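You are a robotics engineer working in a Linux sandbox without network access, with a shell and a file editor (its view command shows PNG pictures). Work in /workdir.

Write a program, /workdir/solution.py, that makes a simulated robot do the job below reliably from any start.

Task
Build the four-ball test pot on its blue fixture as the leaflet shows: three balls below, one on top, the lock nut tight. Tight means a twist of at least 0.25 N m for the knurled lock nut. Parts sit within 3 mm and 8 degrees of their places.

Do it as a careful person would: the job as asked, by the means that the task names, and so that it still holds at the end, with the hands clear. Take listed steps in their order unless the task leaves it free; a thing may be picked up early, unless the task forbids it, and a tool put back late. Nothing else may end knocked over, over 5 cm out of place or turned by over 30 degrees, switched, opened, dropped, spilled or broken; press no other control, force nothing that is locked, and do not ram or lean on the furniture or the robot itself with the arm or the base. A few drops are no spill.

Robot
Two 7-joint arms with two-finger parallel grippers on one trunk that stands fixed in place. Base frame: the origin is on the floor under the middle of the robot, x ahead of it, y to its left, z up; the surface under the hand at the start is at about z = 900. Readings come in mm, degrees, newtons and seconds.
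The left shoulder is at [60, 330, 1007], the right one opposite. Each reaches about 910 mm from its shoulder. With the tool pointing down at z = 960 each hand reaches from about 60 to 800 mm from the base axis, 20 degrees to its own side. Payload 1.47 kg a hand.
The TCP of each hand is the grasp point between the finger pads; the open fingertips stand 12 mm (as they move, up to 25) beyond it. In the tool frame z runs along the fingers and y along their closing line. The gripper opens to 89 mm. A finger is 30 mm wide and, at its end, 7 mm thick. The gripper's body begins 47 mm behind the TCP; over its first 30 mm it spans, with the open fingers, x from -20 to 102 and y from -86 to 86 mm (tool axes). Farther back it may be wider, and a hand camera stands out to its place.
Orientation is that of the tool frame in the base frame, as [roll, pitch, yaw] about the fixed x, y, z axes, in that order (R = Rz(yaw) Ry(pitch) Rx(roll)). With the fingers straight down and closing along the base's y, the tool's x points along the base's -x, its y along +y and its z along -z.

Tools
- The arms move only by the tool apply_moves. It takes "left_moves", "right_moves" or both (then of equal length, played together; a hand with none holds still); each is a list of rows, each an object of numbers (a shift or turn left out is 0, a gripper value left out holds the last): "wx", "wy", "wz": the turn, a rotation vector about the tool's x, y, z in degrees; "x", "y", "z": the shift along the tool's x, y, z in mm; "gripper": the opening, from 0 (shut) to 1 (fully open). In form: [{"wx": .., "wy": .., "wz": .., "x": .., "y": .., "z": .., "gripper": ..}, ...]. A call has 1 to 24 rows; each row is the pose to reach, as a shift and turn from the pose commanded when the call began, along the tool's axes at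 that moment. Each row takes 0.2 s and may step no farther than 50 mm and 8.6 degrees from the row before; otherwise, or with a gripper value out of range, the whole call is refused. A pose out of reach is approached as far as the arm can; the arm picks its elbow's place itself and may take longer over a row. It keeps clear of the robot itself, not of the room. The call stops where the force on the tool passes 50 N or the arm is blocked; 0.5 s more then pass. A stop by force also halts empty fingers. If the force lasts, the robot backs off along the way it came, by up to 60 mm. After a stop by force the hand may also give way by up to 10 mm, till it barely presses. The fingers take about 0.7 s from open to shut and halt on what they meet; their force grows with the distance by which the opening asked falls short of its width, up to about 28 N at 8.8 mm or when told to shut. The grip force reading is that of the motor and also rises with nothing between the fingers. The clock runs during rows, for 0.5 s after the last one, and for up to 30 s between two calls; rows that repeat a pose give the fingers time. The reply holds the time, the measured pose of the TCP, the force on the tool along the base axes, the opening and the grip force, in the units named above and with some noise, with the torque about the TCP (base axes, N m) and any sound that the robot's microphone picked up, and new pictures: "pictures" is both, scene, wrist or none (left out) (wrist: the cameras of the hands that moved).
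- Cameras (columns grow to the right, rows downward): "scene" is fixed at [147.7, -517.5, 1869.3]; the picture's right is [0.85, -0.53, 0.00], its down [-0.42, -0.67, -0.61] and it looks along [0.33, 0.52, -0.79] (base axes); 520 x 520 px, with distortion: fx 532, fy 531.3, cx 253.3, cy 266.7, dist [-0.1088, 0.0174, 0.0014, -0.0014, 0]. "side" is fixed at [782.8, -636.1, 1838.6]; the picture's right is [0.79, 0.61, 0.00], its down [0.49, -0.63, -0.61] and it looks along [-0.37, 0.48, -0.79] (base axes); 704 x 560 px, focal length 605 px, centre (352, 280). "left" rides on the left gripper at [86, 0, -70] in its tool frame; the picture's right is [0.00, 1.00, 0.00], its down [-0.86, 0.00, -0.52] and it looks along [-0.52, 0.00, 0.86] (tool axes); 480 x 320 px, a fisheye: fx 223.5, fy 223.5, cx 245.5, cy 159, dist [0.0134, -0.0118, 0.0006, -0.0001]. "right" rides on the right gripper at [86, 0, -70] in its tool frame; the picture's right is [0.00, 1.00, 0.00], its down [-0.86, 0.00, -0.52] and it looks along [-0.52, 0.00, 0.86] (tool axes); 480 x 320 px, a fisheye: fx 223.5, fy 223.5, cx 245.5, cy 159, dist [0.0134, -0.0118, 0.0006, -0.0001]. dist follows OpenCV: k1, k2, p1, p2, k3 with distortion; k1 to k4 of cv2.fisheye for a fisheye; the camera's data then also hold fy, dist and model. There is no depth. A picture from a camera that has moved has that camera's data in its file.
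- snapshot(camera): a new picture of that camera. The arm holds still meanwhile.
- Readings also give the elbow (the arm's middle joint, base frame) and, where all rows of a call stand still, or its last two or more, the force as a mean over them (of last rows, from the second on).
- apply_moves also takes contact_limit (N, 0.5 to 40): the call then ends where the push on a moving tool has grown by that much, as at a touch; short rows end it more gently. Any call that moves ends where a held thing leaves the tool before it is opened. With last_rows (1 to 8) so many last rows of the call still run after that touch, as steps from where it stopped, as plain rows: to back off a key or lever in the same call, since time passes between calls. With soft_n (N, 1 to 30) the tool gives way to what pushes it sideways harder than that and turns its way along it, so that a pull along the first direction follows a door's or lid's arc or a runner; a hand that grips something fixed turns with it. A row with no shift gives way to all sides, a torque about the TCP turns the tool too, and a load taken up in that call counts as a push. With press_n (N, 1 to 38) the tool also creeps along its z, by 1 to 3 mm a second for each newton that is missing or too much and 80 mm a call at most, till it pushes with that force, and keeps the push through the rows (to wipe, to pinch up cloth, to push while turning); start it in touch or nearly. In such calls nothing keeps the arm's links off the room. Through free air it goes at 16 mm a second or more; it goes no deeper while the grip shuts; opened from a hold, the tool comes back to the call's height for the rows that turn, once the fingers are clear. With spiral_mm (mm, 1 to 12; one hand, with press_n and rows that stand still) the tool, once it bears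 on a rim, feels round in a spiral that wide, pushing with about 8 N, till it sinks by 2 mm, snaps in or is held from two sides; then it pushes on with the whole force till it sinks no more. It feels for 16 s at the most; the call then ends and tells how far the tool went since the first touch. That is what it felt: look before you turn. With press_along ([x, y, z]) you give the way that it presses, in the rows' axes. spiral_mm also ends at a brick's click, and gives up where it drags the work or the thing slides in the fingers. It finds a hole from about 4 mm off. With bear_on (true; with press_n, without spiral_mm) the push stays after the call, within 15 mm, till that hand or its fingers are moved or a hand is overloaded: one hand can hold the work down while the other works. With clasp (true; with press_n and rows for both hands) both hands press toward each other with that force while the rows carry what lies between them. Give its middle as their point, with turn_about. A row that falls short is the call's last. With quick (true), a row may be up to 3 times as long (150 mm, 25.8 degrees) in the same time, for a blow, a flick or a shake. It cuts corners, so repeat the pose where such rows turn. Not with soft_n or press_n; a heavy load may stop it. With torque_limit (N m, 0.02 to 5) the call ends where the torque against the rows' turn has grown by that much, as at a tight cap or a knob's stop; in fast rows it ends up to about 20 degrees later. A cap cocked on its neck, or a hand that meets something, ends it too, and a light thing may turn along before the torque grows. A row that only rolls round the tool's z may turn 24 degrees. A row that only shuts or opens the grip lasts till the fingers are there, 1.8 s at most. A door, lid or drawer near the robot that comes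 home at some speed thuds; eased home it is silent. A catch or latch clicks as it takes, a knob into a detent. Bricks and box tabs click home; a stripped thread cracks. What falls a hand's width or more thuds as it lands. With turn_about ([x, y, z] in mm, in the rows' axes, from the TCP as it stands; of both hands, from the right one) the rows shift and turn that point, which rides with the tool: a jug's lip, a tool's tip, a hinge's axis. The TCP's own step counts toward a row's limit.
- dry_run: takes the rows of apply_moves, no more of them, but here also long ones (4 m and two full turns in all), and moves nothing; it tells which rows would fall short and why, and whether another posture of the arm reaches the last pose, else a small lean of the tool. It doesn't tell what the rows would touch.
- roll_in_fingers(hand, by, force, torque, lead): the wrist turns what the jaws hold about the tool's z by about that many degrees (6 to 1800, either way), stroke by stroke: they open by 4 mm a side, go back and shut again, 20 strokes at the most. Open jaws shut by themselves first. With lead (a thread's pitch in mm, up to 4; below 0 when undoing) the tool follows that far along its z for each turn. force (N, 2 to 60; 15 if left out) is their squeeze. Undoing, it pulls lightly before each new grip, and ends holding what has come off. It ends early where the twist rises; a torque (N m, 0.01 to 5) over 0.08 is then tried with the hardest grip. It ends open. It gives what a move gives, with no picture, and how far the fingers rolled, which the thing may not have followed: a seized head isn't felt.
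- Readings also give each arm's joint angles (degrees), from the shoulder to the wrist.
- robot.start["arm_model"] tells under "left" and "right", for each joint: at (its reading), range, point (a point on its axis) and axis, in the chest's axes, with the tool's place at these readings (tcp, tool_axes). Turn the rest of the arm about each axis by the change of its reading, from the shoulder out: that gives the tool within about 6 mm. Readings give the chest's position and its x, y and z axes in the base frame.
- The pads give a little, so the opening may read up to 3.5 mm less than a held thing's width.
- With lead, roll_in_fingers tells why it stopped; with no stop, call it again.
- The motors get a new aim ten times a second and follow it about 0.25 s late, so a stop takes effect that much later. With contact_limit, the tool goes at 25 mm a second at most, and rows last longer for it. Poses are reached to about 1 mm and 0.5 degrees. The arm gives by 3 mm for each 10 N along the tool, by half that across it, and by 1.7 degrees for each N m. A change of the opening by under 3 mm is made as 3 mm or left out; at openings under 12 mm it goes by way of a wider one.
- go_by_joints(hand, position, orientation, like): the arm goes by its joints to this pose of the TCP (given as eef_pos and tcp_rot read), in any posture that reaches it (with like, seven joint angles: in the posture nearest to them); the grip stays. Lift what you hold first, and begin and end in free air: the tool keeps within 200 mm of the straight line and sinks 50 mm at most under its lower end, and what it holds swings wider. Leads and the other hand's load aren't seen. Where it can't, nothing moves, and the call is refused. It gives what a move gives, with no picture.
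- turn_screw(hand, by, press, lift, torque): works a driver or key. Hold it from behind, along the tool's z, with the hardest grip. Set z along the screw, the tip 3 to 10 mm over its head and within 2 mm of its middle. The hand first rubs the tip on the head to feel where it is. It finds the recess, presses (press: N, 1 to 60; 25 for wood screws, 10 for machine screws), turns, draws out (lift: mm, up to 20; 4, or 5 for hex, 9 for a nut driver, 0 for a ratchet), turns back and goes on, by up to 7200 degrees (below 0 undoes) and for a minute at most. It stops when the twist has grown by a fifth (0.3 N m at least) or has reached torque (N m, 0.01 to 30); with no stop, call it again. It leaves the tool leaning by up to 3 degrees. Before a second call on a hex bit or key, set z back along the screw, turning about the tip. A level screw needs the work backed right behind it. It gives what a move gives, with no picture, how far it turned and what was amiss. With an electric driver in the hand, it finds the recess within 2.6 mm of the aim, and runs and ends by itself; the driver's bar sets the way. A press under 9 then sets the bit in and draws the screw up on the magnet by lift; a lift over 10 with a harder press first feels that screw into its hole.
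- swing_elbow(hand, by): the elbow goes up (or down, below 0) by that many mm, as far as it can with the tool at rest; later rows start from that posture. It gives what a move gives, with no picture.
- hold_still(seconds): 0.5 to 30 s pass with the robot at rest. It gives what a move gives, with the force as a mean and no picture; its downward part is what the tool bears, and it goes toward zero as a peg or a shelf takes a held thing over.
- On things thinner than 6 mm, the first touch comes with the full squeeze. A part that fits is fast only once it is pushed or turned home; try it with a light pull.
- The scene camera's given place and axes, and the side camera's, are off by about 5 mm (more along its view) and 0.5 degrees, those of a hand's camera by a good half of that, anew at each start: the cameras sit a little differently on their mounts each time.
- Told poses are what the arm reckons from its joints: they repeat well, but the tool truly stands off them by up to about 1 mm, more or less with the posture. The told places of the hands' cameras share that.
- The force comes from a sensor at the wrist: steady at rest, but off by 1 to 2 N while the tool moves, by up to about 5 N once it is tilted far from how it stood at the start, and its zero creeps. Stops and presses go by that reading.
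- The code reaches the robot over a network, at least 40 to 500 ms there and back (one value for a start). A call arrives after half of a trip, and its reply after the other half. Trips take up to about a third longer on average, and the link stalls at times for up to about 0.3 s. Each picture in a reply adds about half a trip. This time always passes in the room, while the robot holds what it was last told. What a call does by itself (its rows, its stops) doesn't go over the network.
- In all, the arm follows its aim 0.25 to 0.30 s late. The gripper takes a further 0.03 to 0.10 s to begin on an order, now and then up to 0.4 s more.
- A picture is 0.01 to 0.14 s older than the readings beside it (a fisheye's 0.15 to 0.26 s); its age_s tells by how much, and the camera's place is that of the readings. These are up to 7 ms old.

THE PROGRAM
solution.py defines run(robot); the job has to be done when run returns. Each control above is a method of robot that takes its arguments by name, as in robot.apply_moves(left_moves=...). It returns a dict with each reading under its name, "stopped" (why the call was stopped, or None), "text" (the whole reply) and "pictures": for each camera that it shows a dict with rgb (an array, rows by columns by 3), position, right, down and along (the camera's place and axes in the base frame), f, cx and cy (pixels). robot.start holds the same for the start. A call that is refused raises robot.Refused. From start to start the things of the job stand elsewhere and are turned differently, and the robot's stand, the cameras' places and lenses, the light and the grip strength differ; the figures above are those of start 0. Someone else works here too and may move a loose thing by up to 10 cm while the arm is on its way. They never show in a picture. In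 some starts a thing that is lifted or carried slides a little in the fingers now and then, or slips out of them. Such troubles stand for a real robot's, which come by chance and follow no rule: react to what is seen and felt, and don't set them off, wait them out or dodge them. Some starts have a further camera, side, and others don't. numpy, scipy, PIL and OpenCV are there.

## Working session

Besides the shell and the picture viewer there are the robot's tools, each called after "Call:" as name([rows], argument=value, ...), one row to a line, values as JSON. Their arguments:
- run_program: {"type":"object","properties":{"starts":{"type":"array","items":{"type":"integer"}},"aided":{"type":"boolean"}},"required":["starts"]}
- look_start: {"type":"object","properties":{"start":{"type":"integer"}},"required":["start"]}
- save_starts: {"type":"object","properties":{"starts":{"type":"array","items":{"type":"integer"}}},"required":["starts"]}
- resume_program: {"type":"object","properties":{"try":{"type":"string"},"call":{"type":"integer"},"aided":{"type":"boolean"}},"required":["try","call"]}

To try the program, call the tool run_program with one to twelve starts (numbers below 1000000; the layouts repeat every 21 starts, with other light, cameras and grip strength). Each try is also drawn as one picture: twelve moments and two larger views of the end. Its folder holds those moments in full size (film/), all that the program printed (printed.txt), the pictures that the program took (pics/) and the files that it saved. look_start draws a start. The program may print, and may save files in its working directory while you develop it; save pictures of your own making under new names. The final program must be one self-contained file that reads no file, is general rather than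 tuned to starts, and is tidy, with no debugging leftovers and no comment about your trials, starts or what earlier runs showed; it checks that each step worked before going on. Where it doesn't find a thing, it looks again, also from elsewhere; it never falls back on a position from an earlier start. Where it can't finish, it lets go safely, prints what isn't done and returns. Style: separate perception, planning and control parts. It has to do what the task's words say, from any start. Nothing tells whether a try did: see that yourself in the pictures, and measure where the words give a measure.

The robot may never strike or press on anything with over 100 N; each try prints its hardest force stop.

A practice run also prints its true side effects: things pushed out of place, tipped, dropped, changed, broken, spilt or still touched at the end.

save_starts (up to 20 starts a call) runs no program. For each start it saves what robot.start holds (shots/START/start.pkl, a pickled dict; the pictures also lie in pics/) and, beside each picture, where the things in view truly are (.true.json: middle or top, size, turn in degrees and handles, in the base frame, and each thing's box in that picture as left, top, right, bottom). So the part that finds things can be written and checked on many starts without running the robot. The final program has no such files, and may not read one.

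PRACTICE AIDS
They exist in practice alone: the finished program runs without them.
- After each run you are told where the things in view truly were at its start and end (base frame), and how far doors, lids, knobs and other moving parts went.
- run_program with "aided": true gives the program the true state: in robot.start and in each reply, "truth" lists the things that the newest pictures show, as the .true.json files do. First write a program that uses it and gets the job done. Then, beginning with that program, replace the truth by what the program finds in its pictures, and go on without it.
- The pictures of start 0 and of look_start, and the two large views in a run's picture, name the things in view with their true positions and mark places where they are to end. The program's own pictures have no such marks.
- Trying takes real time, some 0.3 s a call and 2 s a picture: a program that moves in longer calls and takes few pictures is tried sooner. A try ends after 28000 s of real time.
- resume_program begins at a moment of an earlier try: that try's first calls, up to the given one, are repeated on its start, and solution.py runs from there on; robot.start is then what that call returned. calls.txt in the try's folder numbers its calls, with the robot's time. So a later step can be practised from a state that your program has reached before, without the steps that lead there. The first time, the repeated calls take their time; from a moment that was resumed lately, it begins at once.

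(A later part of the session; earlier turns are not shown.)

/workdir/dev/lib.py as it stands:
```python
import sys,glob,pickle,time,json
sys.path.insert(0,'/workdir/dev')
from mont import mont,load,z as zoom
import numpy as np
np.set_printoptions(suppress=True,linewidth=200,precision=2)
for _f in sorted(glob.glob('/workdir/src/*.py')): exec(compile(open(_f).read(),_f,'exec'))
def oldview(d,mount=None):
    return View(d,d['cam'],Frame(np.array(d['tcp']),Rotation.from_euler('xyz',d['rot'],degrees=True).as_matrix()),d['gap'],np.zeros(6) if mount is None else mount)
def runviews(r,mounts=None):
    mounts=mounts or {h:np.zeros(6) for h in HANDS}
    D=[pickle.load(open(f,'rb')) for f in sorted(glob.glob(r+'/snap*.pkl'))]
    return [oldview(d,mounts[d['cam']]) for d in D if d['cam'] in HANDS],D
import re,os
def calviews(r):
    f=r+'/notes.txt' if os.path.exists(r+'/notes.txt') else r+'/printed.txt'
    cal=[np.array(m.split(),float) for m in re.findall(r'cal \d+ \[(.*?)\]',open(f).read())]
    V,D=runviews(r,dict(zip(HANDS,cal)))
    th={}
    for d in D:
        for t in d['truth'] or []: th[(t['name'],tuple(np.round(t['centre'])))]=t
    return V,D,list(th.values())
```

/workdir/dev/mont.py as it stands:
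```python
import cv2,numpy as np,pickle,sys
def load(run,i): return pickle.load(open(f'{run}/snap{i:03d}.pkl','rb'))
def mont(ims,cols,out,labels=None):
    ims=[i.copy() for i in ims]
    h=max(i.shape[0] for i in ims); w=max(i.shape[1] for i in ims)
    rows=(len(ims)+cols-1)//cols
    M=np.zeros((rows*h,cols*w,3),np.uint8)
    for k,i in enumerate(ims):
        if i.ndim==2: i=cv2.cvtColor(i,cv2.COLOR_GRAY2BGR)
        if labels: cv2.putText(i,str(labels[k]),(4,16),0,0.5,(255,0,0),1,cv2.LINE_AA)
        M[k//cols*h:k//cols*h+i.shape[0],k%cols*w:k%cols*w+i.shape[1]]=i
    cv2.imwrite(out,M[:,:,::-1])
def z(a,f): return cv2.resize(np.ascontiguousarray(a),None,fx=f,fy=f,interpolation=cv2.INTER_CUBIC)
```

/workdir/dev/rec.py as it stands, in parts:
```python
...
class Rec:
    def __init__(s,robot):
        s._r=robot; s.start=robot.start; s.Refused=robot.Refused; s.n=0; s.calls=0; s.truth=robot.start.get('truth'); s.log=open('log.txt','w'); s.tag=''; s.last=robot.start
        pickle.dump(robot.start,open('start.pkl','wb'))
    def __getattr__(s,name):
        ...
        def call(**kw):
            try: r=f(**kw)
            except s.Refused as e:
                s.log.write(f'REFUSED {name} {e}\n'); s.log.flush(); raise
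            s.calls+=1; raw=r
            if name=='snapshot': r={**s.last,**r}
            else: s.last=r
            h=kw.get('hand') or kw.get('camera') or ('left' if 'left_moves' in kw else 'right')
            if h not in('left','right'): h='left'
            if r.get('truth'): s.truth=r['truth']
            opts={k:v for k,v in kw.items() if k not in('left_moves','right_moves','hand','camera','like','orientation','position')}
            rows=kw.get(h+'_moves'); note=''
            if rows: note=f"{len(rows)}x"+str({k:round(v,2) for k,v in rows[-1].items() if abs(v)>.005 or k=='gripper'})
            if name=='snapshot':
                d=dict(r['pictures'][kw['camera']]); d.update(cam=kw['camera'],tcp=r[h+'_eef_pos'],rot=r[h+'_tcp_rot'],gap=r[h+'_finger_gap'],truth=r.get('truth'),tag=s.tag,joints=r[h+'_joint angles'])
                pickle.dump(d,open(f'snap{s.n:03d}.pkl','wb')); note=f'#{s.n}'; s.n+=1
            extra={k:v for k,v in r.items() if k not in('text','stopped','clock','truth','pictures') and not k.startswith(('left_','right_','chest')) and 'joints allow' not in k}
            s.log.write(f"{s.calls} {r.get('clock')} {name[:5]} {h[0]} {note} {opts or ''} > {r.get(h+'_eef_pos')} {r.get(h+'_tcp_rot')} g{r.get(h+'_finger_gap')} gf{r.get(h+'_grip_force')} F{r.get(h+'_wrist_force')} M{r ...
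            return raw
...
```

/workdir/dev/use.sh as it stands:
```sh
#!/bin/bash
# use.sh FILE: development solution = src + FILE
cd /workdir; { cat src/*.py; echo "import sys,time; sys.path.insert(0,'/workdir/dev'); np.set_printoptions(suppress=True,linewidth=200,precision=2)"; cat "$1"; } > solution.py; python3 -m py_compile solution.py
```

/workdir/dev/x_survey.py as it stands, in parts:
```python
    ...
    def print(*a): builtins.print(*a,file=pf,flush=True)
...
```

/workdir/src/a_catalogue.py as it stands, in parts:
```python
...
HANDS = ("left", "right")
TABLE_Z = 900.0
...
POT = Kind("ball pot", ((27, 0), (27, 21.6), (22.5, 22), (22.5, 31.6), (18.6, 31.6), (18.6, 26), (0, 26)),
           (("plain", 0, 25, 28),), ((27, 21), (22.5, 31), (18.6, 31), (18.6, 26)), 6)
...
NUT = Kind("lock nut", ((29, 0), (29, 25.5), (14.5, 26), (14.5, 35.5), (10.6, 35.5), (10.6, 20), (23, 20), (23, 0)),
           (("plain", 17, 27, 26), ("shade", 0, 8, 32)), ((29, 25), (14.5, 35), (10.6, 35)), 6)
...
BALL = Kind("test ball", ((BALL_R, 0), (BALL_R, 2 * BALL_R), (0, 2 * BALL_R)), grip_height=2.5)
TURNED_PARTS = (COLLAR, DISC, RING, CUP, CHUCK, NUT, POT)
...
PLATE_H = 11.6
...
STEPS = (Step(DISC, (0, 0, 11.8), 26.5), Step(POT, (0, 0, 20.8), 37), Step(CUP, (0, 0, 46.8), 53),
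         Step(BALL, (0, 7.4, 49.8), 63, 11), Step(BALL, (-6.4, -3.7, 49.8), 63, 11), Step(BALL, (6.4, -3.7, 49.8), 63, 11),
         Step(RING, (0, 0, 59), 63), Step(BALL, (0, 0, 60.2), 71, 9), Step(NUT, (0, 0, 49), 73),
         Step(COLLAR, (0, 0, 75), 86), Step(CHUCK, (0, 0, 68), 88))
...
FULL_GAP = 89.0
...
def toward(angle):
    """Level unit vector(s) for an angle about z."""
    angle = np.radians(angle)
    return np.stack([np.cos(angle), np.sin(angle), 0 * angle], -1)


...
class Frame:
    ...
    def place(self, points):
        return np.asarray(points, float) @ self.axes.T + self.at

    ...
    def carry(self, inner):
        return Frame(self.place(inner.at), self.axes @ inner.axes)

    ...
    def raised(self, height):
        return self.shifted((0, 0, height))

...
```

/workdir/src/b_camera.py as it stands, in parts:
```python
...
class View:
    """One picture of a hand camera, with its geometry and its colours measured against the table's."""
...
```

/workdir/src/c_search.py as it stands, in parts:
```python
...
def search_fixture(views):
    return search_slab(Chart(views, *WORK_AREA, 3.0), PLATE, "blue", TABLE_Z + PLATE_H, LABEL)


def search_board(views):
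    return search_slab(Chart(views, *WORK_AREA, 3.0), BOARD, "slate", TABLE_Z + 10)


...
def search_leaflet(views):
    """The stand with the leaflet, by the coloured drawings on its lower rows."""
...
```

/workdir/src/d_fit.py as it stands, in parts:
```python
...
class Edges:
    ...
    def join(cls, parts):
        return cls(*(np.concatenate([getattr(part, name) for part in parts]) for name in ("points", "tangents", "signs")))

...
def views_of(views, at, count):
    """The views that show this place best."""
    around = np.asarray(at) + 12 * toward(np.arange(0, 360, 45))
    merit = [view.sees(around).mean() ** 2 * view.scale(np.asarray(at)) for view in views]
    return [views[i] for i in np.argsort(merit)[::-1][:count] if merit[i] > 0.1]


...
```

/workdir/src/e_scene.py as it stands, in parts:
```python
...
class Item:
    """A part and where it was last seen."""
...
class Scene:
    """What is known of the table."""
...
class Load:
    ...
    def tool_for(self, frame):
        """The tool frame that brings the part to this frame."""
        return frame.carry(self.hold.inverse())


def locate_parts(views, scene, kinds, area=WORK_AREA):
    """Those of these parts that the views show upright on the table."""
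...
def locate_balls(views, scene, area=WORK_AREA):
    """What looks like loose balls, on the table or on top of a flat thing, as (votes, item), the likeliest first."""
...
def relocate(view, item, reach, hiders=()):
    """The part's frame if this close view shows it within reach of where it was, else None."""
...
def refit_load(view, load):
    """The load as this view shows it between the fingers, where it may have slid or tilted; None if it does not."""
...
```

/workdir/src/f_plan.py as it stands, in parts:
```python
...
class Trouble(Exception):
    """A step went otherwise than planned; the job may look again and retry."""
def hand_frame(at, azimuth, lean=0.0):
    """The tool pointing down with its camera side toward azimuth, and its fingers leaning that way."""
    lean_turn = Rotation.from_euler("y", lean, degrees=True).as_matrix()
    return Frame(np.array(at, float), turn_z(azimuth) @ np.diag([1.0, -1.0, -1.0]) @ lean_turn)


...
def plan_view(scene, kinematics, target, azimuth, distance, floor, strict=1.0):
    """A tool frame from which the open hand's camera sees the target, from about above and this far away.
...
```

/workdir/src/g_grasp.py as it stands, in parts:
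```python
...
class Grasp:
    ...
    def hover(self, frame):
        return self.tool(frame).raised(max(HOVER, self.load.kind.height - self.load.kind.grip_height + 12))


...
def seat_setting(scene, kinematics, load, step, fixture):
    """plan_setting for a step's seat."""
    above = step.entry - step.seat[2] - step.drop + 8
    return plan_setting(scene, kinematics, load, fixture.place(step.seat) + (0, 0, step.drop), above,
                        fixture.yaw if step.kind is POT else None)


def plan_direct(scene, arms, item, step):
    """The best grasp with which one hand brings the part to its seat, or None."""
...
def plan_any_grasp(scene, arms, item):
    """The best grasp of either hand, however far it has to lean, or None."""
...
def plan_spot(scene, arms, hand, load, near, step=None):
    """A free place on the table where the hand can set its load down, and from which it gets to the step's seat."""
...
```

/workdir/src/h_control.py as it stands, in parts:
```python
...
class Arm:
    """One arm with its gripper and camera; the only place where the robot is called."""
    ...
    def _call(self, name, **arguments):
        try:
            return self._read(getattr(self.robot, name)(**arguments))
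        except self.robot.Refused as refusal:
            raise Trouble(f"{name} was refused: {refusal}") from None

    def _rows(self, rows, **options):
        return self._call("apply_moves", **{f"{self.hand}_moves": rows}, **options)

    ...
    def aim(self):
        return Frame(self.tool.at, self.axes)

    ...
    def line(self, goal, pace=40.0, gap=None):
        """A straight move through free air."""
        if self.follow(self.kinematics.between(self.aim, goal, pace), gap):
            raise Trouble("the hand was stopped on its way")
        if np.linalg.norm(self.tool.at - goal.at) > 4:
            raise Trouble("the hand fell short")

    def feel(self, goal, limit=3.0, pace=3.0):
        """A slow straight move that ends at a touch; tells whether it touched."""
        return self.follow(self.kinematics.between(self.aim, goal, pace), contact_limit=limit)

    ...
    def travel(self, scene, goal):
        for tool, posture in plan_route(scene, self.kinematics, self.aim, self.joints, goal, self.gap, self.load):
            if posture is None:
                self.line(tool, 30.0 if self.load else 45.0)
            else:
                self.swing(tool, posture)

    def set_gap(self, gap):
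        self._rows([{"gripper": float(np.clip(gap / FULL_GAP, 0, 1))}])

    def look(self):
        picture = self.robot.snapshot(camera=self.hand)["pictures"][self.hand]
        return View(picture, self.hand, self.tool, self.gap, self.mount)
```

```bash
cd /workdir; cat >> src/h_control.py <<'E'

    def grip(self, load):
        """Shuts the fingers on a part and checks by their gap that they have it."""
        self.set_gap(0)
        if not -4.5 < self.gap - 2 * load.kind.radius < 2.5:
            raise Trouble(f"the fingers did not get the {load.kind.name}")
        self.load = load

    def check_grip(self):
        if self.gap < 2 * self.load.kind.radius - 5:
            kind, self.load = self.load.kind, None
            raise Trouble(f"the {kind.name} has left the fingers")

    def release(self):
        self.set_gap(self.gap + (8 if self.load.kind is BALL else 12))
        self.load = None

    def press(self, force, spiral=None):
        """Pushes straight down; with spiral, feels round that far for the way in."""
        options = {"spiral_mm": spiral} if spiral else {}
        self._rows([{}] * 6, press_n=force, press_along=self.axes[2].dot(-1).tolist(), **options)

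    def screw(self, turn, torque, lead):
        """Turns what stands between the fingers clockwise, seen from above."""
        return self._call("roll_in_fingers", hand=self.hand, by=turn, force=30, torque=torque, lead=lead)
E
cat > src/i_job.py <<'E'

# ======================================================================================
# The job
# ======================================================================================

SIDE = {"left": 1, "right": -1}


class Job:
    """Goes through the leaflet's steps and checks each one."""

    def __init__(self, robot):
        self.arms = {hand: Arm(robot, hand) for hand in HANDS}
        self.kinematics = {hand: arm.kinematics for hand, arm in self.arms.items()}
        self.scene = Scene()
        self.fixtures = {}          # the fixture's frame as each arm reckons it
        self.parked = set()
        self.views = [View(robot.start["pictures"][hand], hand, arm.tool, arm.gap, arm.mount) for hand, arm in self.arms.items()]

    # ---- hands ----

    def park(self, hand):
        if hand not in self.parked:
            self.arms[hand].travel(self.scene, hand_frame((300, 450 * SIDE[hand], 1150), 0))
            self.parked.add(hand)

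    def call_up(self, hand):
        """The arm, with the other one out of its way."""
        for other in HANDS:
            if other != hand:
                self.park(other)
        self.parked.discard(hand)
        return self.arms[hand]

    # ---- looking ----

    def look_at(self, hand, target, azimuth, distance, floor, strict=1.0):
        """A view of the target as a list, empty if the arm can't get one."""
        tool = plan_view(self.scene, self.kinematics[hand], np.asarray(target, float), azimuth, distance, floor, strict)
        if not tool:
            return []
        arm = self.call_up(hand)
        arm.travel(self.scene, tool)
        return [arm.look()]

    def survey(self):
        scene = self.scene
        for hand in HANDS:
            arm = self.call_up(hand)
            arm.travel(scene, hand_frame((520, 120 * SIDE[hand], 1200), 0, 58))
            self.views.append(arm.look())
            score, leaflet = search_leaflet(self.views)
            scene.leaflet = leaflet if score > 0.45 else scene.leaflet
            for x, y in ((380, 90), (380, 330), (580, 330), (780, 330), (780, 90), (580, 90)):
                self.views += self.look_at(hand, (x, y * SIDE[hand], TABLE_Z), 0, 250, TABLE_Z + 140)
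        score, scene.fixture = search_fixture(self.views)
        if score < 0.3:
            raise Trouble("the blue fixture was not found")
        for hand in reversed(HANDS):
            self.calibrate(hand)
        scene.fixture = self.fixtures[min(HANDS, key=lambda hand: np.linalg.norm(scene.fixture.at - self.kinematics[hand].shoulder))]
        score, board = search_board(self.views)
        scene.board = board if score > 0.4 else None
        scene.loose = locate_parts(self.views, scene, TURNED_PARTS)
        scene.loose += [item for _, item in locate_balls(self.views, scene)[:4]]

    def calibrate(self, hand):
        middle = self.scene.fixture.place((26, 0, PLATE_H))
        for turn in (-110, 0, 110):
            self.views += self.look_at(hand, middle, self.kinematics[hand].outward(middle) + turn * SIDE[hand], 170, TABLE_Z + 90)
        views = views_of([view for view in self.views if view.hand == hand], middle, 7)
        self.arms[hand].mount[:], self.fixtures[hand] = calibrate(views, self.scene.fixture)

    def look_around(self, at, reach=140):
        """Looks over the table round this place and puts right what is known of it."""
        hand = min(HANDS, key=lambda hand: np.linalg.norm(at - self.kinematics[hand].shoulder))
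        outward, views = self.kinematics[hand].outward(at), []
        self.call_up(hand).set_gap(FULL_GAP)
        for shift in np.vstack([np.zeros(3), 0.6 * reach * toward(outward + np.array([45, 135, 225, 315]))]):
            views += self.look_at(hand, (*(at + shift)[:2], TABLE_Z), outward, 220, TABLE_Z + 120, 0.3)
        scene, area = self.scene, (at[:2] - reach - 30, at[:2] + reach + 30)
        scene.loose = [item for item in scene.loose if np.abs(item.frame.at - at)[:2].max() > reach]
        known = [item.kind for item in scene.loose + scene.built]
        scene.loose += locate_parts(views, scene, [kind for kind in TURNED_PARTS if kind not in known], area)
        scene.loose += [item for votes, item in locate_balls(views, scene, area) if votes > 0.18][:4 - known.count(BALL)]

    # ---- handling ----

    def pick(self, item, grasp):
        arm = self.call_up(grasp.hand)
        arm.travel(self.scene, grasp.hover(item.frame))
        arm.set_gap(grasp.gap)
        frame = relocate(arm.look(), item, 8)
        if not frame:
            raise Trouble(f"the {item.kind.name} is not where it was")
        item.frame = frame
        if arm.feel(grasp.tool(frame)):
            raise Trouble(f"the fingers met something on their way to the {item.kind.name}")
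        arm.grip(grasp.load)
        self.scene.loose.remove(item)
        arm.line(arm.aim.raised(20), 10)
        self.check_load(arm)
        return arm

    def check_load(self, arm):
        arm.check_grip()
        view = arm.look()
        load = refit_load(view, arm.load)
        if not load:
            raise Trouble(f"the {arm.load.kind.name} does not sit well in the fingers")
        arm.load = load
        return view

    def move_aside(self, item, step=None):
        """Sets a part down on a free piece of table from which it is easier to take."""
        grasp = plan_any_grasp(self.scene, self.kinematics, item)
        if not grasp:
            raise Trouble(f"no hand can take the {item.kind.name}")
        arm = self.pick(item, grasp)
        self.put_down(arm, step)

    def put_down(self, arm, step=None):
        frame = plan_spot(self.scene, self.kinematics, arm.hand, arm.load, arm.tool.carry(arm.load.hold).at, step)
        arm.travel(self.scene, arm.load.tool_for(frame).raised(15))
        self.check_load(arm)
        arm.feel(arm.load.tool_for(frame).raised(-1.5))
        self.scene.loose.append(Item(arm.load.kind, frame))
        arm.release()
        arm.line(arm.aim.raised(HOVER + 10))

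    def fit(self, arm, step):
        """Brings the part in the fingers to its seat and lets go."""
        fixture = self.fixtures[arm.hand]
        frame = seat_setting(self.scene, arm.kinematics, arm.load, step, fixture)
        if not frame:
            raise Trouble(f"the hand can't bring the {step.kind.name} to its seat")
        above = fixture.at[2] + step.entry + 7 - frame.at[2]
        arm.travel(self.scene, arm.load.tool_for(frame).raised(above))
        self.check_load(arm)
        goal = arm.load.tool_for(frame)
        if step.drop:
            arm.feel(goal)
        else:
            arm.feel(goal.raised(-2.5))
            if arm.tool.at[2] > goal.at[2] + 2 and step.kind is not NUT:
                arm.press(10, 3)
        arm.check_grip()
        if step.kind is NUT:
            raise SystemExit
        if arm.tool.at[2] > goal.at[2] + 2.5:
            raise Trouble(f"the {step.kind.name} does not go home")
        arm.release()
        self.scene.built.append(Item(step.kind, frame.raised(-step.drop)))
        arm.line(arm.aim.raised(max(HOVER, step.kind.height - step.kind.grip_height + 12)))
        arm.look()

    def do(self, step):
        items = [item for item in self.scene.loose if item.kind is step.kind]
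        if not items:
            raise Trouble(f"no {step.kind.name} was found")
        options = [(plan_direct(self.scene, self.kinematics, item, step), item) for item in items]
        grasp, item = min(options, key=lambda option: option[0].cost if option[0] else np.inf)
        if not grasp:
            self.move_aside(item, step)
            return self.do(step)
        self.fit(self.pick(item, grasp), step)

    def build(self):
        self.survey()
        for item in [item for item in self.scene.loose if item.frame.at[2] > TABLE_Z + 3]:
            self.move_aside(item, STEPS[3])
        for step in STEPS:
            self.do(step)
E
cat > dev/x_job.py <<'E'
from rec import Rec
import builtins,traceback,pickle
_TN={'thrust disc':'bronze thrust disc','ball pot':'steel ball pot','ball cup':'black ball cup','clamp ring':'brass clamp ring','lock nut':'knurled lock nut','splash collar':'green splash collar','ball chuck':'black ball chuck','test ball':'steel test ball'}
def _spy(robot):
    def note(*a): robot.log.write('    # '+' '.join(map(str,a))+'\n'); robot.log.flush()
    def truth(kind,at):
        ts=[t for t in (robot.last_truth or []) if t['name']==_TN[kind.name]]
        if not ts: return ''
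        def foot(t): return np.array(t['centre'])-(0,0,round(kind.height)/2)-(32.5*toward(t['yaw']) if kind is POT else 0)
        t=min(ts,key=lambda t:np.linalg.norm(foot(t)-at)); return f"true-est {foot(t)-at} tilt {t['tilt']}"+(f" yaw {t['yaw']}" if kind is POT else '')
    G=globals()
    def wrapf(name,fmt):
        f=G[name]
        def g(*a,**k):
            r=f(*a,**k); note(name,fmt(a,r)); return r
        G[name]=g
    wrapf('relocate',lambda a,r:f"{a[1].kind.name} {a[1].frame.at} -> "+('None' if r is None else f"{r.at} yaw {r.yaw:.1f} "+truth(a[1].kind,r.at)))
    wrapf('refit_load',lambda a,r:f"{a[1].kind.name} {a[1].hold.at} -> "+('None' if r is None else f"{r.hold.at} tilt {a[0].tool.carry(r.hold).tilt:.1f} yaw {a[0].tool.carry(r.hold).yaw:.1f} "+truth(a[1].kind,a[0].tool.place(r.hold.at))))
    wrapf('calibrate',lambda a,r:f"{a[0][0].hand} {r[0]} {r[1].at} {r[1].yaw:.2f}")
    wrapf('locate_parts',lambda a,r:' '.join(f"{i.kind.name.split()[-1]}{i.frame.at[:2].round()}" for i in r))
    wrapf('locate_balls',lambda a,r:' '.join(f"{v:.2f}{i.frame.at.round()}" for v,i in r[:6]))
    init=Trouble.__init__
    def tinit(s,*a): init(s,*a); note('TROUBLE',*a)
    Trouble.__init__=tinit
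    look=Arm.look
    def look2(s):
        v=look(s); pickle.dump(s.mount,open(f'mount_{s.hand}.pkl','wb'))
        fx=getattr(robot,'job',None) and robot.job.scene.fixture
        if fx and robot.last_truth and robot.job.scene.built and s.load is None:
            o=[f"{t['name'].split()[-1]}{(np.array(t['centre'])-fx.at).round()}"+(f"T{t['tilt']}" if t['tilt'] else '') for t in robot.last_truth if np.hypot(*(np.array(t['centre'])-fx.at)[:2])<42 and t['name'] in _TN.values()]
            if np.hypot(*(s.tool.at-fx.at)[:2])<40: note('stack',' '.join(o))
        return v
    Arm.look=look2
    return note
def run(robot):
    robot=Rec(robot); note=_spy(robot); job=robot.job=Job(robot)
    try: job.build()
    except Trouble as t: print('trouble',t)
    except SystemExit: print('exit')
    pickle.dump(dict(mounts={h:a.mount for h,a in job.arms.items()},fixtures={h:(f.at,f.axes) for h,f in job.fixtures.items()}),open('state.pkl','wb'))
E
python3 - <<'E'
p='/workdir/dev/rec.py'; s=open(p).read()
s=s.replace("s.last=robot.start\n","s.last=robot.start; s.last_truth=None\n")
s=s.replace("            if r.get('truth'): s.truth=r['truth']\n","            if r.get('truth'): s.truth=r['truth']\n            if name=='snapshot': s.last_truth=raw.get('truth')\n")
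s=s.replace('''s.log.write(f"{s.calls} {r.get('clock')}''','''if name=='snapshot': s.log.write(f"{s.calls} snap {h[0]} {note}\\n"); s.log.flush(); return raw
            s.log.write(f"{s.calls} {r.get('clock')}''')
open(p,'w').write(s)
E
dev/use.sh dev/x_job.py
```

```text
(no output)
```

Call:
run_program(starts=[2,13], aided=true)

```text
start 2: the program ran to its end; ended at 179 s after 102 calls; force stops 0; side effects: pot ball3 is still touched; picture: runs/011_start2/film.png
truly, at the start (base frame, mm): bronze thrust disc middle [413.0, 27.0, 904.0], turned -79.0 degrees; steel ball pot middle [611.0, 223.0, 916.0], turned -174.0 degrees; black ball cup middle [690.0, 32.0, 906.0], turned 4.0 degrees; steel test ball middle [721.0, -427.0, 906.0], turned 125.0 degrees; steel test ball middle [668.0, -432.0, 906.0], turned -177.0 degrees; steel test ball middle [469.0, -28.0, 906.0], turned 39.0 degrees; steel test ball middle [681.0, -215.0, 906.0], turned 89.0 degrees; brass clamp ring middle [709.0, -52.0, 905.0], turned 90.0 degrees; black ball chuck middle [590.0, -269.0, 923.0], turned 139.0 degrees; green splash collar middle [386.0, -153.0, 906.0], turned -2.0 degrees; knurled lock nut middle [529.0, -449.0, 918.0], turned -131.0 degrees; ball board middle [490.0, -300.0, 908.0], turned -90.0 degrees
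truly, at the end (base frame, mm): bronze thrust disc middle [590.0, -80.0, 916.0], turned -73.0 degrees; steel ball pot middle [589.0, -112.0, 937.0], turned -90.0 degrees; black ball cup middle [589.0, -80.0, 953.0], turned -5.0 degrees; steel test ball middle [721.0, -427.0, 906.0], turned 125.0 degrees; steel test ball middle [668.0, -432.0, 906.0], turned -177.0 degrees; steel test ball middle [470.0, -29.0, 926.0], turned 39.0 degrees; steel test ball middle [681.0, -215.0, 906.0], turned 89.0 degrees; brass clamp ring middle [709.0, -52.0, 905.0], turned 90.0 degrees; black ball chuck middle [590.0, -269.0, 923.0], turned 139.0 degrees; green splash collar middle [386.0, -153.0, 906.0], turned -2.0 degrees; knurled lock nut middle [529.0, -449.0, 918.0], turned -131.0 degrees; ball board middle [490.0, -300.0, 908.0], turned -90.0 degrees; pressure gauge middle [495.0, 480.0, 930.0], turned -90.0 degrees; peg board middle [495.0, 550.0, 911.0], turned -90.0 degrees; leaflet middle [865.0, -57.0, 1033.0], turned -96.0 degrees; steel vessel head middle [610.0, 540.0, 925.0], turned -96.0 degrees
trouble the test ball does not sit well in the fingers

start 13: the program ran to its end; ended at 94 s after 52 calls; force stops 0; side effects: none; picture: runs/011_start13/film.png
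truly, at the start (base frame, mm): bronze thrust disc middle [510.0, 86.0, 904.0], turned 13.0 degrees; steel ball pot middle [671.0, 151.0, 916.0], turned 58.0 degrees; black ball cup middle [489.0, -45.0, 906.0], turned 80.0 degrees; steel test ball middle [460.0, -329.0, 906.0], turned 146.0 degrees; steel test ball middle [652.0, -383.0, 906.0], turned -110.0 degrees; steel test ball middle [756.0, -278.0, 906.0], turned -21.0 degrees; steel test ball middle [710.0, -132.0, 906.0], turned -115.0 degrees; brass clamp ring middle [700.0, -307.0, 905.0], turned -86.0 degrees; black ball chuck middle [599.0, -434.0, 923.0], turned 4.0 degrees; green splash collar middle [826.0, -217.0, 906.0], turned 125.0 degrees; knurled lock nut middle [407.0, -101.0, 918.0], turned -9.0 degrees; ball board middle [540.0, -250.0, 908.0], turned -90.0 degrees
truly, at the end (base frame, mm): bronze thrust disc middle [606.0, -19.0, 916.0], turned 6.0 degrees; steel ball pot middle [671.0, 151.0, 916.0], turned 58.0 degrees; black ball cup middle [489.0, -45.0, 906.0], turned 80.0 degrees; steel test ball middle [460.0, -329.0, 906.0], turned 146.0 degrees; steel test ball middle [652.0, -383.0, 906.0], turned -110.0 degrees; steel test ball middle [756.0, -278.0, 906.0], turned -21.0 degrees; steel test ball middle [710.0, -132.0, 906.0], turned -115.0 degrees; brass clamp ring middle [700.0, -307.0, 905.0], turned -86.0 degrees; black ball chuck middle [599.0, -434.0, 923.0], turned 4.0 degrees; green splash collar middle [826.0, -217.0, 906.0], turned 125.0 degrees; knurled lock nut middle [407.0, -101.0, 918.0], turned -9.0 degrees; ball board middle [540.0, -250.0, 908.0], turned -90.0 degrees; leaflet middle [892.0, 151.0, 1033.0], turned -83.0 degrees
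trouble the hand was stopped on its way
```

```bash
cd /workdir; cat > dev/lg.sh <<'E'
#!/bin/bash
# lg.sh RUN FROM TO : compact log
awk -v a=${2:-0} -v b=${3:-9999} '{ if ($1 ~ /^[0-9]+$/) n=$1; if (n>=a && n<=b) print }' runs/$1/log.txt | sed -E "s/ q\[.*//; s/'//g; s/, /,/g; s/ +/ /g; s/ M\[[^]]*\]//; s/\{[0-9a-z:, .-]*\}x//; s/appl[y_]* //" | grep -v '^[0-9]* snap' | cut -c1-${W:-230}
E
chmod +x dev/lg.sh; dev/lg.sh 011_start2 40; echo; dev/lg.sh 011_start13 43
```

```text
40 57.7 go_by l > [548.7,-68.7,1009.0] [-179.9,0.0,-39.4] g88.9 gf0.1 F[-0.2,0.3,-0.1] 
42 61.0 go_by l > [517.1,-135.3,999.3] [-179.8,-0.1,70.8] g88.9 gf0.0 F[0.3,0.1,0.1] 
 # calibrate left [-1.08 -0.49 -2.59 -0.27 0.04 -0.15] [590.27 -80.01 899.98] -90.28
 # locate_parts collar[ 385. -154.] ring[708. -52.] disc[412. 26.] cup[690. 32.] nut[ 529. -449.] pot[644. 226.] chuck[ 589. -270.]
 # locate_balls 0.31[ 670. -432. 900.] 0.26[ 724. -426. 900.] 0.22[468. -26. 900.] 0.22[ 682. -215. 900.] 0.15[598. 475. 900.] 0.14[647. 193. 900.]
44 80.3 go_by l > [412.1,26.4,954.6] [-179.8,-0.1,-40.9] g88.9 gf0.1 F[0.3,0.2,0.2] 
45 81.5 l 1x{gripper: 0.76} > [412.1,26.4,954.5] [-179.8,0.0,-40.9] g67.9 gf0.1 F[0.1,0.2,0.1] 
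 # relocate thrust disc [412.27 26.14 900. ] -> [412.94 27.28 900. ] yaw 0.0 true-est [ 0.06 -0.28 0. ] tilt 0
47 84.2 l 10x{x: 0.06,y: -1.22,z: 29.88} {contact_limit: 3.0} > [413.5,27.6,924.9] [-179.8,0.0,-40.9] g67.9 gf0.1 F[0.6,0.1,0.0] 
48 85.9 l 1x{gripper: 0.0} > [413.3,27.7,924.6] [-179.8,0.0,-40.9] g49.7 gf22.3 F[0.2,0.6,-0.1] 
49 87.1 l 2x{z: -20.0} > [413.4,27.4,944.8] [-179.8,0.0,-40.9] g49.7 gf21.8 F[0.1,0.5,-1.5] 
 # refit_load thrust disc [ 0. 0. 24.62] -> [-0.21 -0.06 24.13] tilt 0.2 yaw -40.9 true-est [-0.34 -0.65 0.33] tilt 0
51 88.5 l 2x{z: -32.81} > [413.3,27.3,977.4] [-179.8,0.0,-40.9] g49.7 gf22.2 F[0.2,0.2,-1.6] 
52 91.2 l 7x{x: 204.28,y: -34.25,z: -0.21,wy: 0.08,wz: -3.07} > [590.5,-80.3,977.8] [-179.8,-0.1,-37.7] g49.7 gf22.1 F[0.1,0.4,-1.5] 
53 92.2 l 1x{x: -0.21,y: -0.03,z: 20.19} > [589.2,-80.9,957.2] [179.9,0.0,-37.7] g49.7 gf21.6 F[-0.3,0.3,-1.9] 
 # refit_load thrust disc [-0.21 -0.06 24.13] -> [-2.68 -0.43 27.04] tilt 2.9 yaw -37.7 true-est [ 1.68 -2.04 2.84] tilt 0
55 93.9 l 7x{x: 1.57,y: -0.93,z: 20.78,wy: 2.84} {contact_limit: 3.0} > [590.6,-80.6,950.6] [180.0,-1.2,-37.7] g49.7 gf21.3 F[-0.1,0.9,-0.7] stopped in row 5 (left hand): the force on the tool changed by as much as was asked; the 
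56 97.1 l 6x{} {press_n: 10,press_along: [-0.02094241988335696,-1.222980050563649e-16,0.9997806834748456],spiral_mm: 3} > [590.5,-80.0,935.9] [179.9,-1.8,-37.8] g49.3 gf20.8 F[-0.3,1.0,0.8] stopped in row 6 (left hand): it sank an
57 98.1 l 1x{gripper: 0.69} > [590.5,-80.0,935.8] [179.9,-1.8,-37.8] g60.9 gf0.1 F[0.2,0.2,0.2] 
58 98.9 l 1x{x: 0.63,z: -29.99} > [589.9,-79.7,964.1] [179.9,-1.7,-37.8] g60.9 gf0.1 F[0.2,0.2,-0.5] 
 # stack disc[ 0. -0. 16.]
60 100.2 l 1x{x: 0.45,z: -21.47} > [589.6,-79.5,985.7] [179.9,-1.8,-37.8] g60.9 gf0.0 F[0.2,0.1,-0.4] 
61 103.8 go_by l > [644.0,226.2,985.9] [-180.0,0.1,-154.2] g60.9 gf0.0 F[0.1,0.0,-0.4] 
62 104.8 l 1x{x: -0.38,y: 0.06,z: 20.33} > [644.1,226.1,965.7] [-180.0,0.0,-154.1] g60.9 gf0.1 F[0.1,0.3,-0.1] 
63 105.8 l 1x{gripper: 0.81} > [644.1,226.1,965.7] [-180.0,0.0,-154.1] g71.8 gf0.0 F[0.1,0.2,0.0] 
 # relocate ball pot [644.32 226.42 900. ] -> [643.59 226. 900. ] yaw -174.0 true-est [-0.27 0.4 0. ] tilt 0 yaw -174.0
65 109.1 l 13x{x: 0.5,y: 0.13,z: 37.73} {contact_limit: 3.0} > [644.0,226.8,928.3] [-180.0,0.0,-154.1] g71.8 gf0.1 F[0.1,0.0,0.1] 
66 110.8 l 1x{gripper: 0.0} > [644.2,226.4,928.6] [-179.9,0.1,-154.1] g53.9 gf21.7 F[1.2,0.0,-0.1] 
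67 111.8 l 2x{z: -20.0} > [643.8,226.4,948.2] [-179.9,0.0,-154.1] g53.9 gf21.9 F[0.5,-0.1,-4.9] 
 # refit_load ball pot [ 0. 0. 27.97] -> [-0.06 -0.47 28.88] tilt 2.4 yaw -173.1 true-est [0.24 0.44 0.68] tilt 0 yaw -174.0
69 113.6 l 2x{z: -44.63} > [643.9,226.8,992.2] [-180.0,0.0,-154.1] g53.9 gf22.1 F[0.4,0.0,-6.0] 
70 116.5 l 11x{x: 193.92,y: -231.89,z: -0.63,wx: -1.7,wy: -1.93,wz: -82.71} > [570.8,-67.2,992.4] [179.9,2.4,-71.4] g53.9 gf21.9 F[0.0,0.3,-5.8] 
71 117.8 l 2x{x: 20.41,y: -13.86,z: 18.74} > [591.1,-80.9,973.6] [179.9,2.3,-71.5] g53.9 gf21.8 F[0.5,0.2,-5.6] 
 # refit_load ball pot [-0.06 -0.47 28.88] -> [ 0.78 -0.25 28. ] tilt 0.4 yaw -91.0 true-est [-0.61 0.01 -1.59] tilt 2 yaw -91.0
73 121.0 l 10x{x: 0.16,y: 0.75,z: 27.32,wx: -0.02,wy: 0.47,wz: -0.5} {contact_limit: 3.0} > [590.5,-80.9,949.8] [179.9,1.8,-70.8] g53.9 gf21.7 F[0.7,0.0,-5.3] stopped in row 10 (left hand): the force on the tool changed by as much
74 122.8 l 1x{gripper: 0.74} > [589.7,-80.6,949.1] [179.9,1.8,-70.8] g65.5 gf0.0 F[0.5,0.1,0.1] 
75 124.4 l 1x{x: -1.24,z: -37.58} > [590.3,-80.2,985.7] [179.9,1.8,-70.8] g65.5 gf0.0 F[0.2,0.4,-0.2] 
 # stack disc[ 0. -0. 16.] pot[ 0. -32. 37.]
77 126.0 l 1x{x: -20.76,y: 13.09,z: -19.33} > [571.4,-66.0,1006.5] [180.0,1.7,-70.9] g65.5 gf0.2 F[-0.2,0.1,0.8] 
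78 128.2 go_by l > [673.3,39.9,1006.1] [-179.9,-4.8,-25.6] g65.5 gf0.0 F[0.3,0.1,0.1] 
79 130.0 l 2x{x: 21.79,y: -0.09,z: 45.7} > [696.3,28.6,962.5] [-179.9,-4.8,-25.6] g65.5 gf0.0 F[0.4,0.0,0.1] 
80 131.0 l 1x{gripper: 0.61} > [695.9,29.5,962.5] [-179.9,-4.8,-25.6] g53.5 gf0.0 F[0.1,0.2,0.0] 
 # relocate ball cup [690.37 31.93 900. ] -> [689.73 32.78 900. ] yaw 0.0 true-est [ 0.27 -0.78 0. ] tilt 0
82 133.9 l 11x{x: -2.74,y: -0.33,z: 29.9} {contact_limit: 3.0} > [696.6,29.6,933.2] [-179.9,-4.9,-25.6] g53.5 gf0.1 F[0.2,-0.1,0.1] 
83 135.1 l 1x{gripper: 0.0} > [696.3,29.6,932.3] [-180.0,-4.8,-25.3] g35.7 gf21.9 F[0.2,-0.2,0.2] 
84 136.1 l 2x{x: 1.74,z: -19.92} > [696.7,29.7,951.7] [-180.0,-4.8,-25.3] g35.7 gf22.3 F[-0.1,0.1,-0.7] 
 # refit_load ball cup [-9.66 0. 31.75] -> [-12.65 -0.05 33.38] tilt 3.1 yaw -25.3 true-est [ 2.15 -1.94 1.62] tilt 0
86 138.6 l 3x{x: -32.21,y: 0.04,z: -66.14} > [662.7,45.0,1014.4] [-179.9,-4.8,-25.3] g35.7 gf22.2 F[0.1,0.1,-0.3] 
87 141.0 l 5x{x: -4.26,y: 145.73,z: -0.75,wx: -1.39,wy: 2.86,wz: 12.33} > [595.9,-84.3,1015.9] [-180.0,-7.7,-37.6] g35.7 gf21.7 F[0.4,-0.1,-0.4] 
88 141.9 l 1x{x: -2.03,y: 0.1,z: 21.04} > [596.6,-84.0,994.0] [-180.0,-7.7,-37.6] g35.7 gf22.3 F[0.5,0.1,-1.1] 
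 # refit_load ball cup [-12.65 -0.05 33.38] -> [-12.65 -0.3 33.45] tilt 0.1 yaw -37.6 true-est [ 1.6 -2.16 1.85] tilt 3
90 143.9 l 5x{x: -1.38,y: 1.02,z: 14.84,wy: -0.28} {contact_limit: 3.0} > [597.1,-85.4,984.8] [-180.0,-7.7,-37.6] g35.7 gf22.0 F[0.5,0.0,-0.7] stopped in row 5 (left hand): the force on the tool changed by as much as was asked; th
91 160.5 l 6x{} {press_n: 10,press_along: [-0.1321792409693399,0.0,0.9912258311085165],spiral_mm: 3} > [595.0,-83.8,978.8] [-179.9,-8.2,-38.9] g35.3 gf22.4 F[1.0,0.1,0.6] stopped in row 6 (left hand): it sank and bears again,or is
92 161.5 l 1x{gripper: 0.53} > [594.9,-83.8,978.6] [-179.9,-8.2,-38.9] g46.9 gf0.0 F[0.1,0.4,0.2] 
93 162.2 l 1x{x: 4.28,y: -0.05,z: -29.69,wx: -0.1,wz: -0.01} > [594.2,-83.8,1006.4] [-179.9,-8.0,-38.9] g46.9 gf0.0 F[0.9,0.1,-0.8] 
 # stack disc[ 0. 1. 16.] pot[ -1. -31. 37.] cup[-1. 1. 53.]
95 168.7 go_by l > [299.6,450.4,1150.1] [-179.9,0.1,0.1] g46.9 gf0.0 F[0.5,0.1,0.0] 
96 171.5 go_by r > [468.6,-27.0,957.4] [180.0,0.0,36.4] g88.9 gf0.0 F[0.2,0.0,-0.2] 
97 173.5 r 1x{gripper: 0.34} > [468.4,-26.1,957.7] [180.0,0.0,36.4] g30.8 gf0.0 F[0.3,0.3,0.0] 
 # relocate test ball [468.5 -26. 900. ] -> [468.9 -28.4 900. ] yaw 0.0 true-est [ 0.1 0.4 -0.5] tilt 0
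99 176.4 r 11x{x: -0.97,y: 2.14,z: 30.26} {contact_limit: 3.0} > [469.1,-28.8,927.1] [180.0,0.0,36.4] g30.8 gf0.1 F[0.5,0.8,-0.3] 
100 177.6 r 1x{gripper: 0.0} > [469.1,-28.8,927.1] [180.0,0.0,36.4] g12.9 gf21.7 F[0.4,0.6,0.0] 
101 178.5 r 2x{z: -20.0} > [469.1,-28.5,947.0] [180.0,0.0,36.4] g12.9 gf22.0 F[0.4,0.3,-0.4] 
 # relocate test ball [469.1 -28.5 919.56] -> None
 # refit_load test ball [ 0. 0. 27.44] -> None
 # TROUBLE the test ball does not sit well in the fingers

 # calibrate left [ 0.24 2.37 -0.41 -0.25 0.15 0.04] [640.21 -29.58 899.99] -89.73
 # locate_parts ring[ 701. -305.] disc[510. 86.] collar[ 826. -214.] cup[489. -46.] nut[ 406. -100.] pot[653. 125.] chuck[ 599. -432.]
 # locate_balls 0.60[ 653. -380. 900.] 0.53[ 460. -328. 900.] 0.45[ 758. -275. 900.] 0.40[ 712. -131. 900.] 0.15[644. 529. 900.] 0.13[609. -56. 912.]
44 83.7 go_by l > [510.4,86.0,954.6] [179.9,-0.1,-28.2] g88.7 gf0.0 F[-0.1,-0.9,0.1] 
45 84.9 l 1x{gripper: 0.76} > [510.3,85.9,954.6] [-180.0,-0.1,-28.2] g68.0 gf0.1 F[-0.1,-0.9,0.1] 
 # relocate thrust disc [509.95 86.3 900. ] -> [510.17 86.67 900. ] yaw 0.0 true-est [-0.17 -0.67 0. ] tilt 0
47 87.6 l 10x{x: -0.48,y: -0.62,z: 29.98} {contact_limit: 3.0} > [509.7,87.0,924.4] [-180.0,-0.1,-28.2] g68.0 gf0.1 F[0.2,-0.8,-0.1] 
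48 89.1 l 1x{gripper: 0.0} > [509.7,87.0,924.6] [-180.0,-0.1,-28.2] g50.0 gf28.0 F[0.3,-0.6,-0.1] 
49 90.1 l 2x{z: -20.0} > [509.9,86.6,944.4] [179.9,-0.1,-28.2] g50.0 gf28.2 F[0.1,-0.8,-1.5] 
 # refit_load thrust disc [ 0. 0. 24.62] -> [-0.2 -0.17 24.65] tilt 0.1 yaw -28.2 true-est [ 0.18 -0.79 0.25] tilt 0
51 91.6 l 2x{z: -33.74} > [509.9,86.6,977.7] [179.9,-0.1,-28.2] g50.0 gf27.7 F[0.1,-0.5,-1.4] 
52 93.7 l 6x{x: 170.07,y: 40.29,z: -0.44,wy: 0.06,wz: 3.35} > [640.2,-29.5,977.9] [180.0,0.2,-32.0] g12.7 gf2.8 F[0.0,-0.7,-0.6] stopped in row 6 (left hand): the held thing left the tool; the commanded pose is now the measured on
 # TROUBLE the hand was stopped on its way
```

```bash
cd /workdir; cat >> dev/lib.py <<'E'
def jobviews(r):
    r='/workdir/runs/'+r if not r.startswith(('runs','/')) else r
    M={h:(pickle.load(open(f'{r}/mount_{h}.pkl','rb')) if os.path.exists(f'{r}/mount_{h}.pkl') else np.zeros(6)) for h in HANDS}
    return M,r
def jobview(r,i):
    M,r=jobviews(r); d=load(r,i); return oldview(d,M[d['cam']]),d
def snapmap(r):
    return {int(a):int(b) for a,b in re.findall(r'^(\d+) snap \w #(\d+)',open(jobviews(r)[1]+'/log.txt').read(),re.M)}
E
python3 - <<'E'
import sys; sys.path.insert(0,'dev')
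from lib import *
r='011_start2'; m=snapmap(r); ims=[];lab=[]
for c in (50,54,59,68,72,76,85,89,94,98,102):
    v,d=jobview(r,m[c]); ims.append(zoom(d['rgb'][50:270,110:380],1.8)); lab.append(c)
mont(ims,4,'v/ih.png',lab)
E
```

```text
(no output)
```

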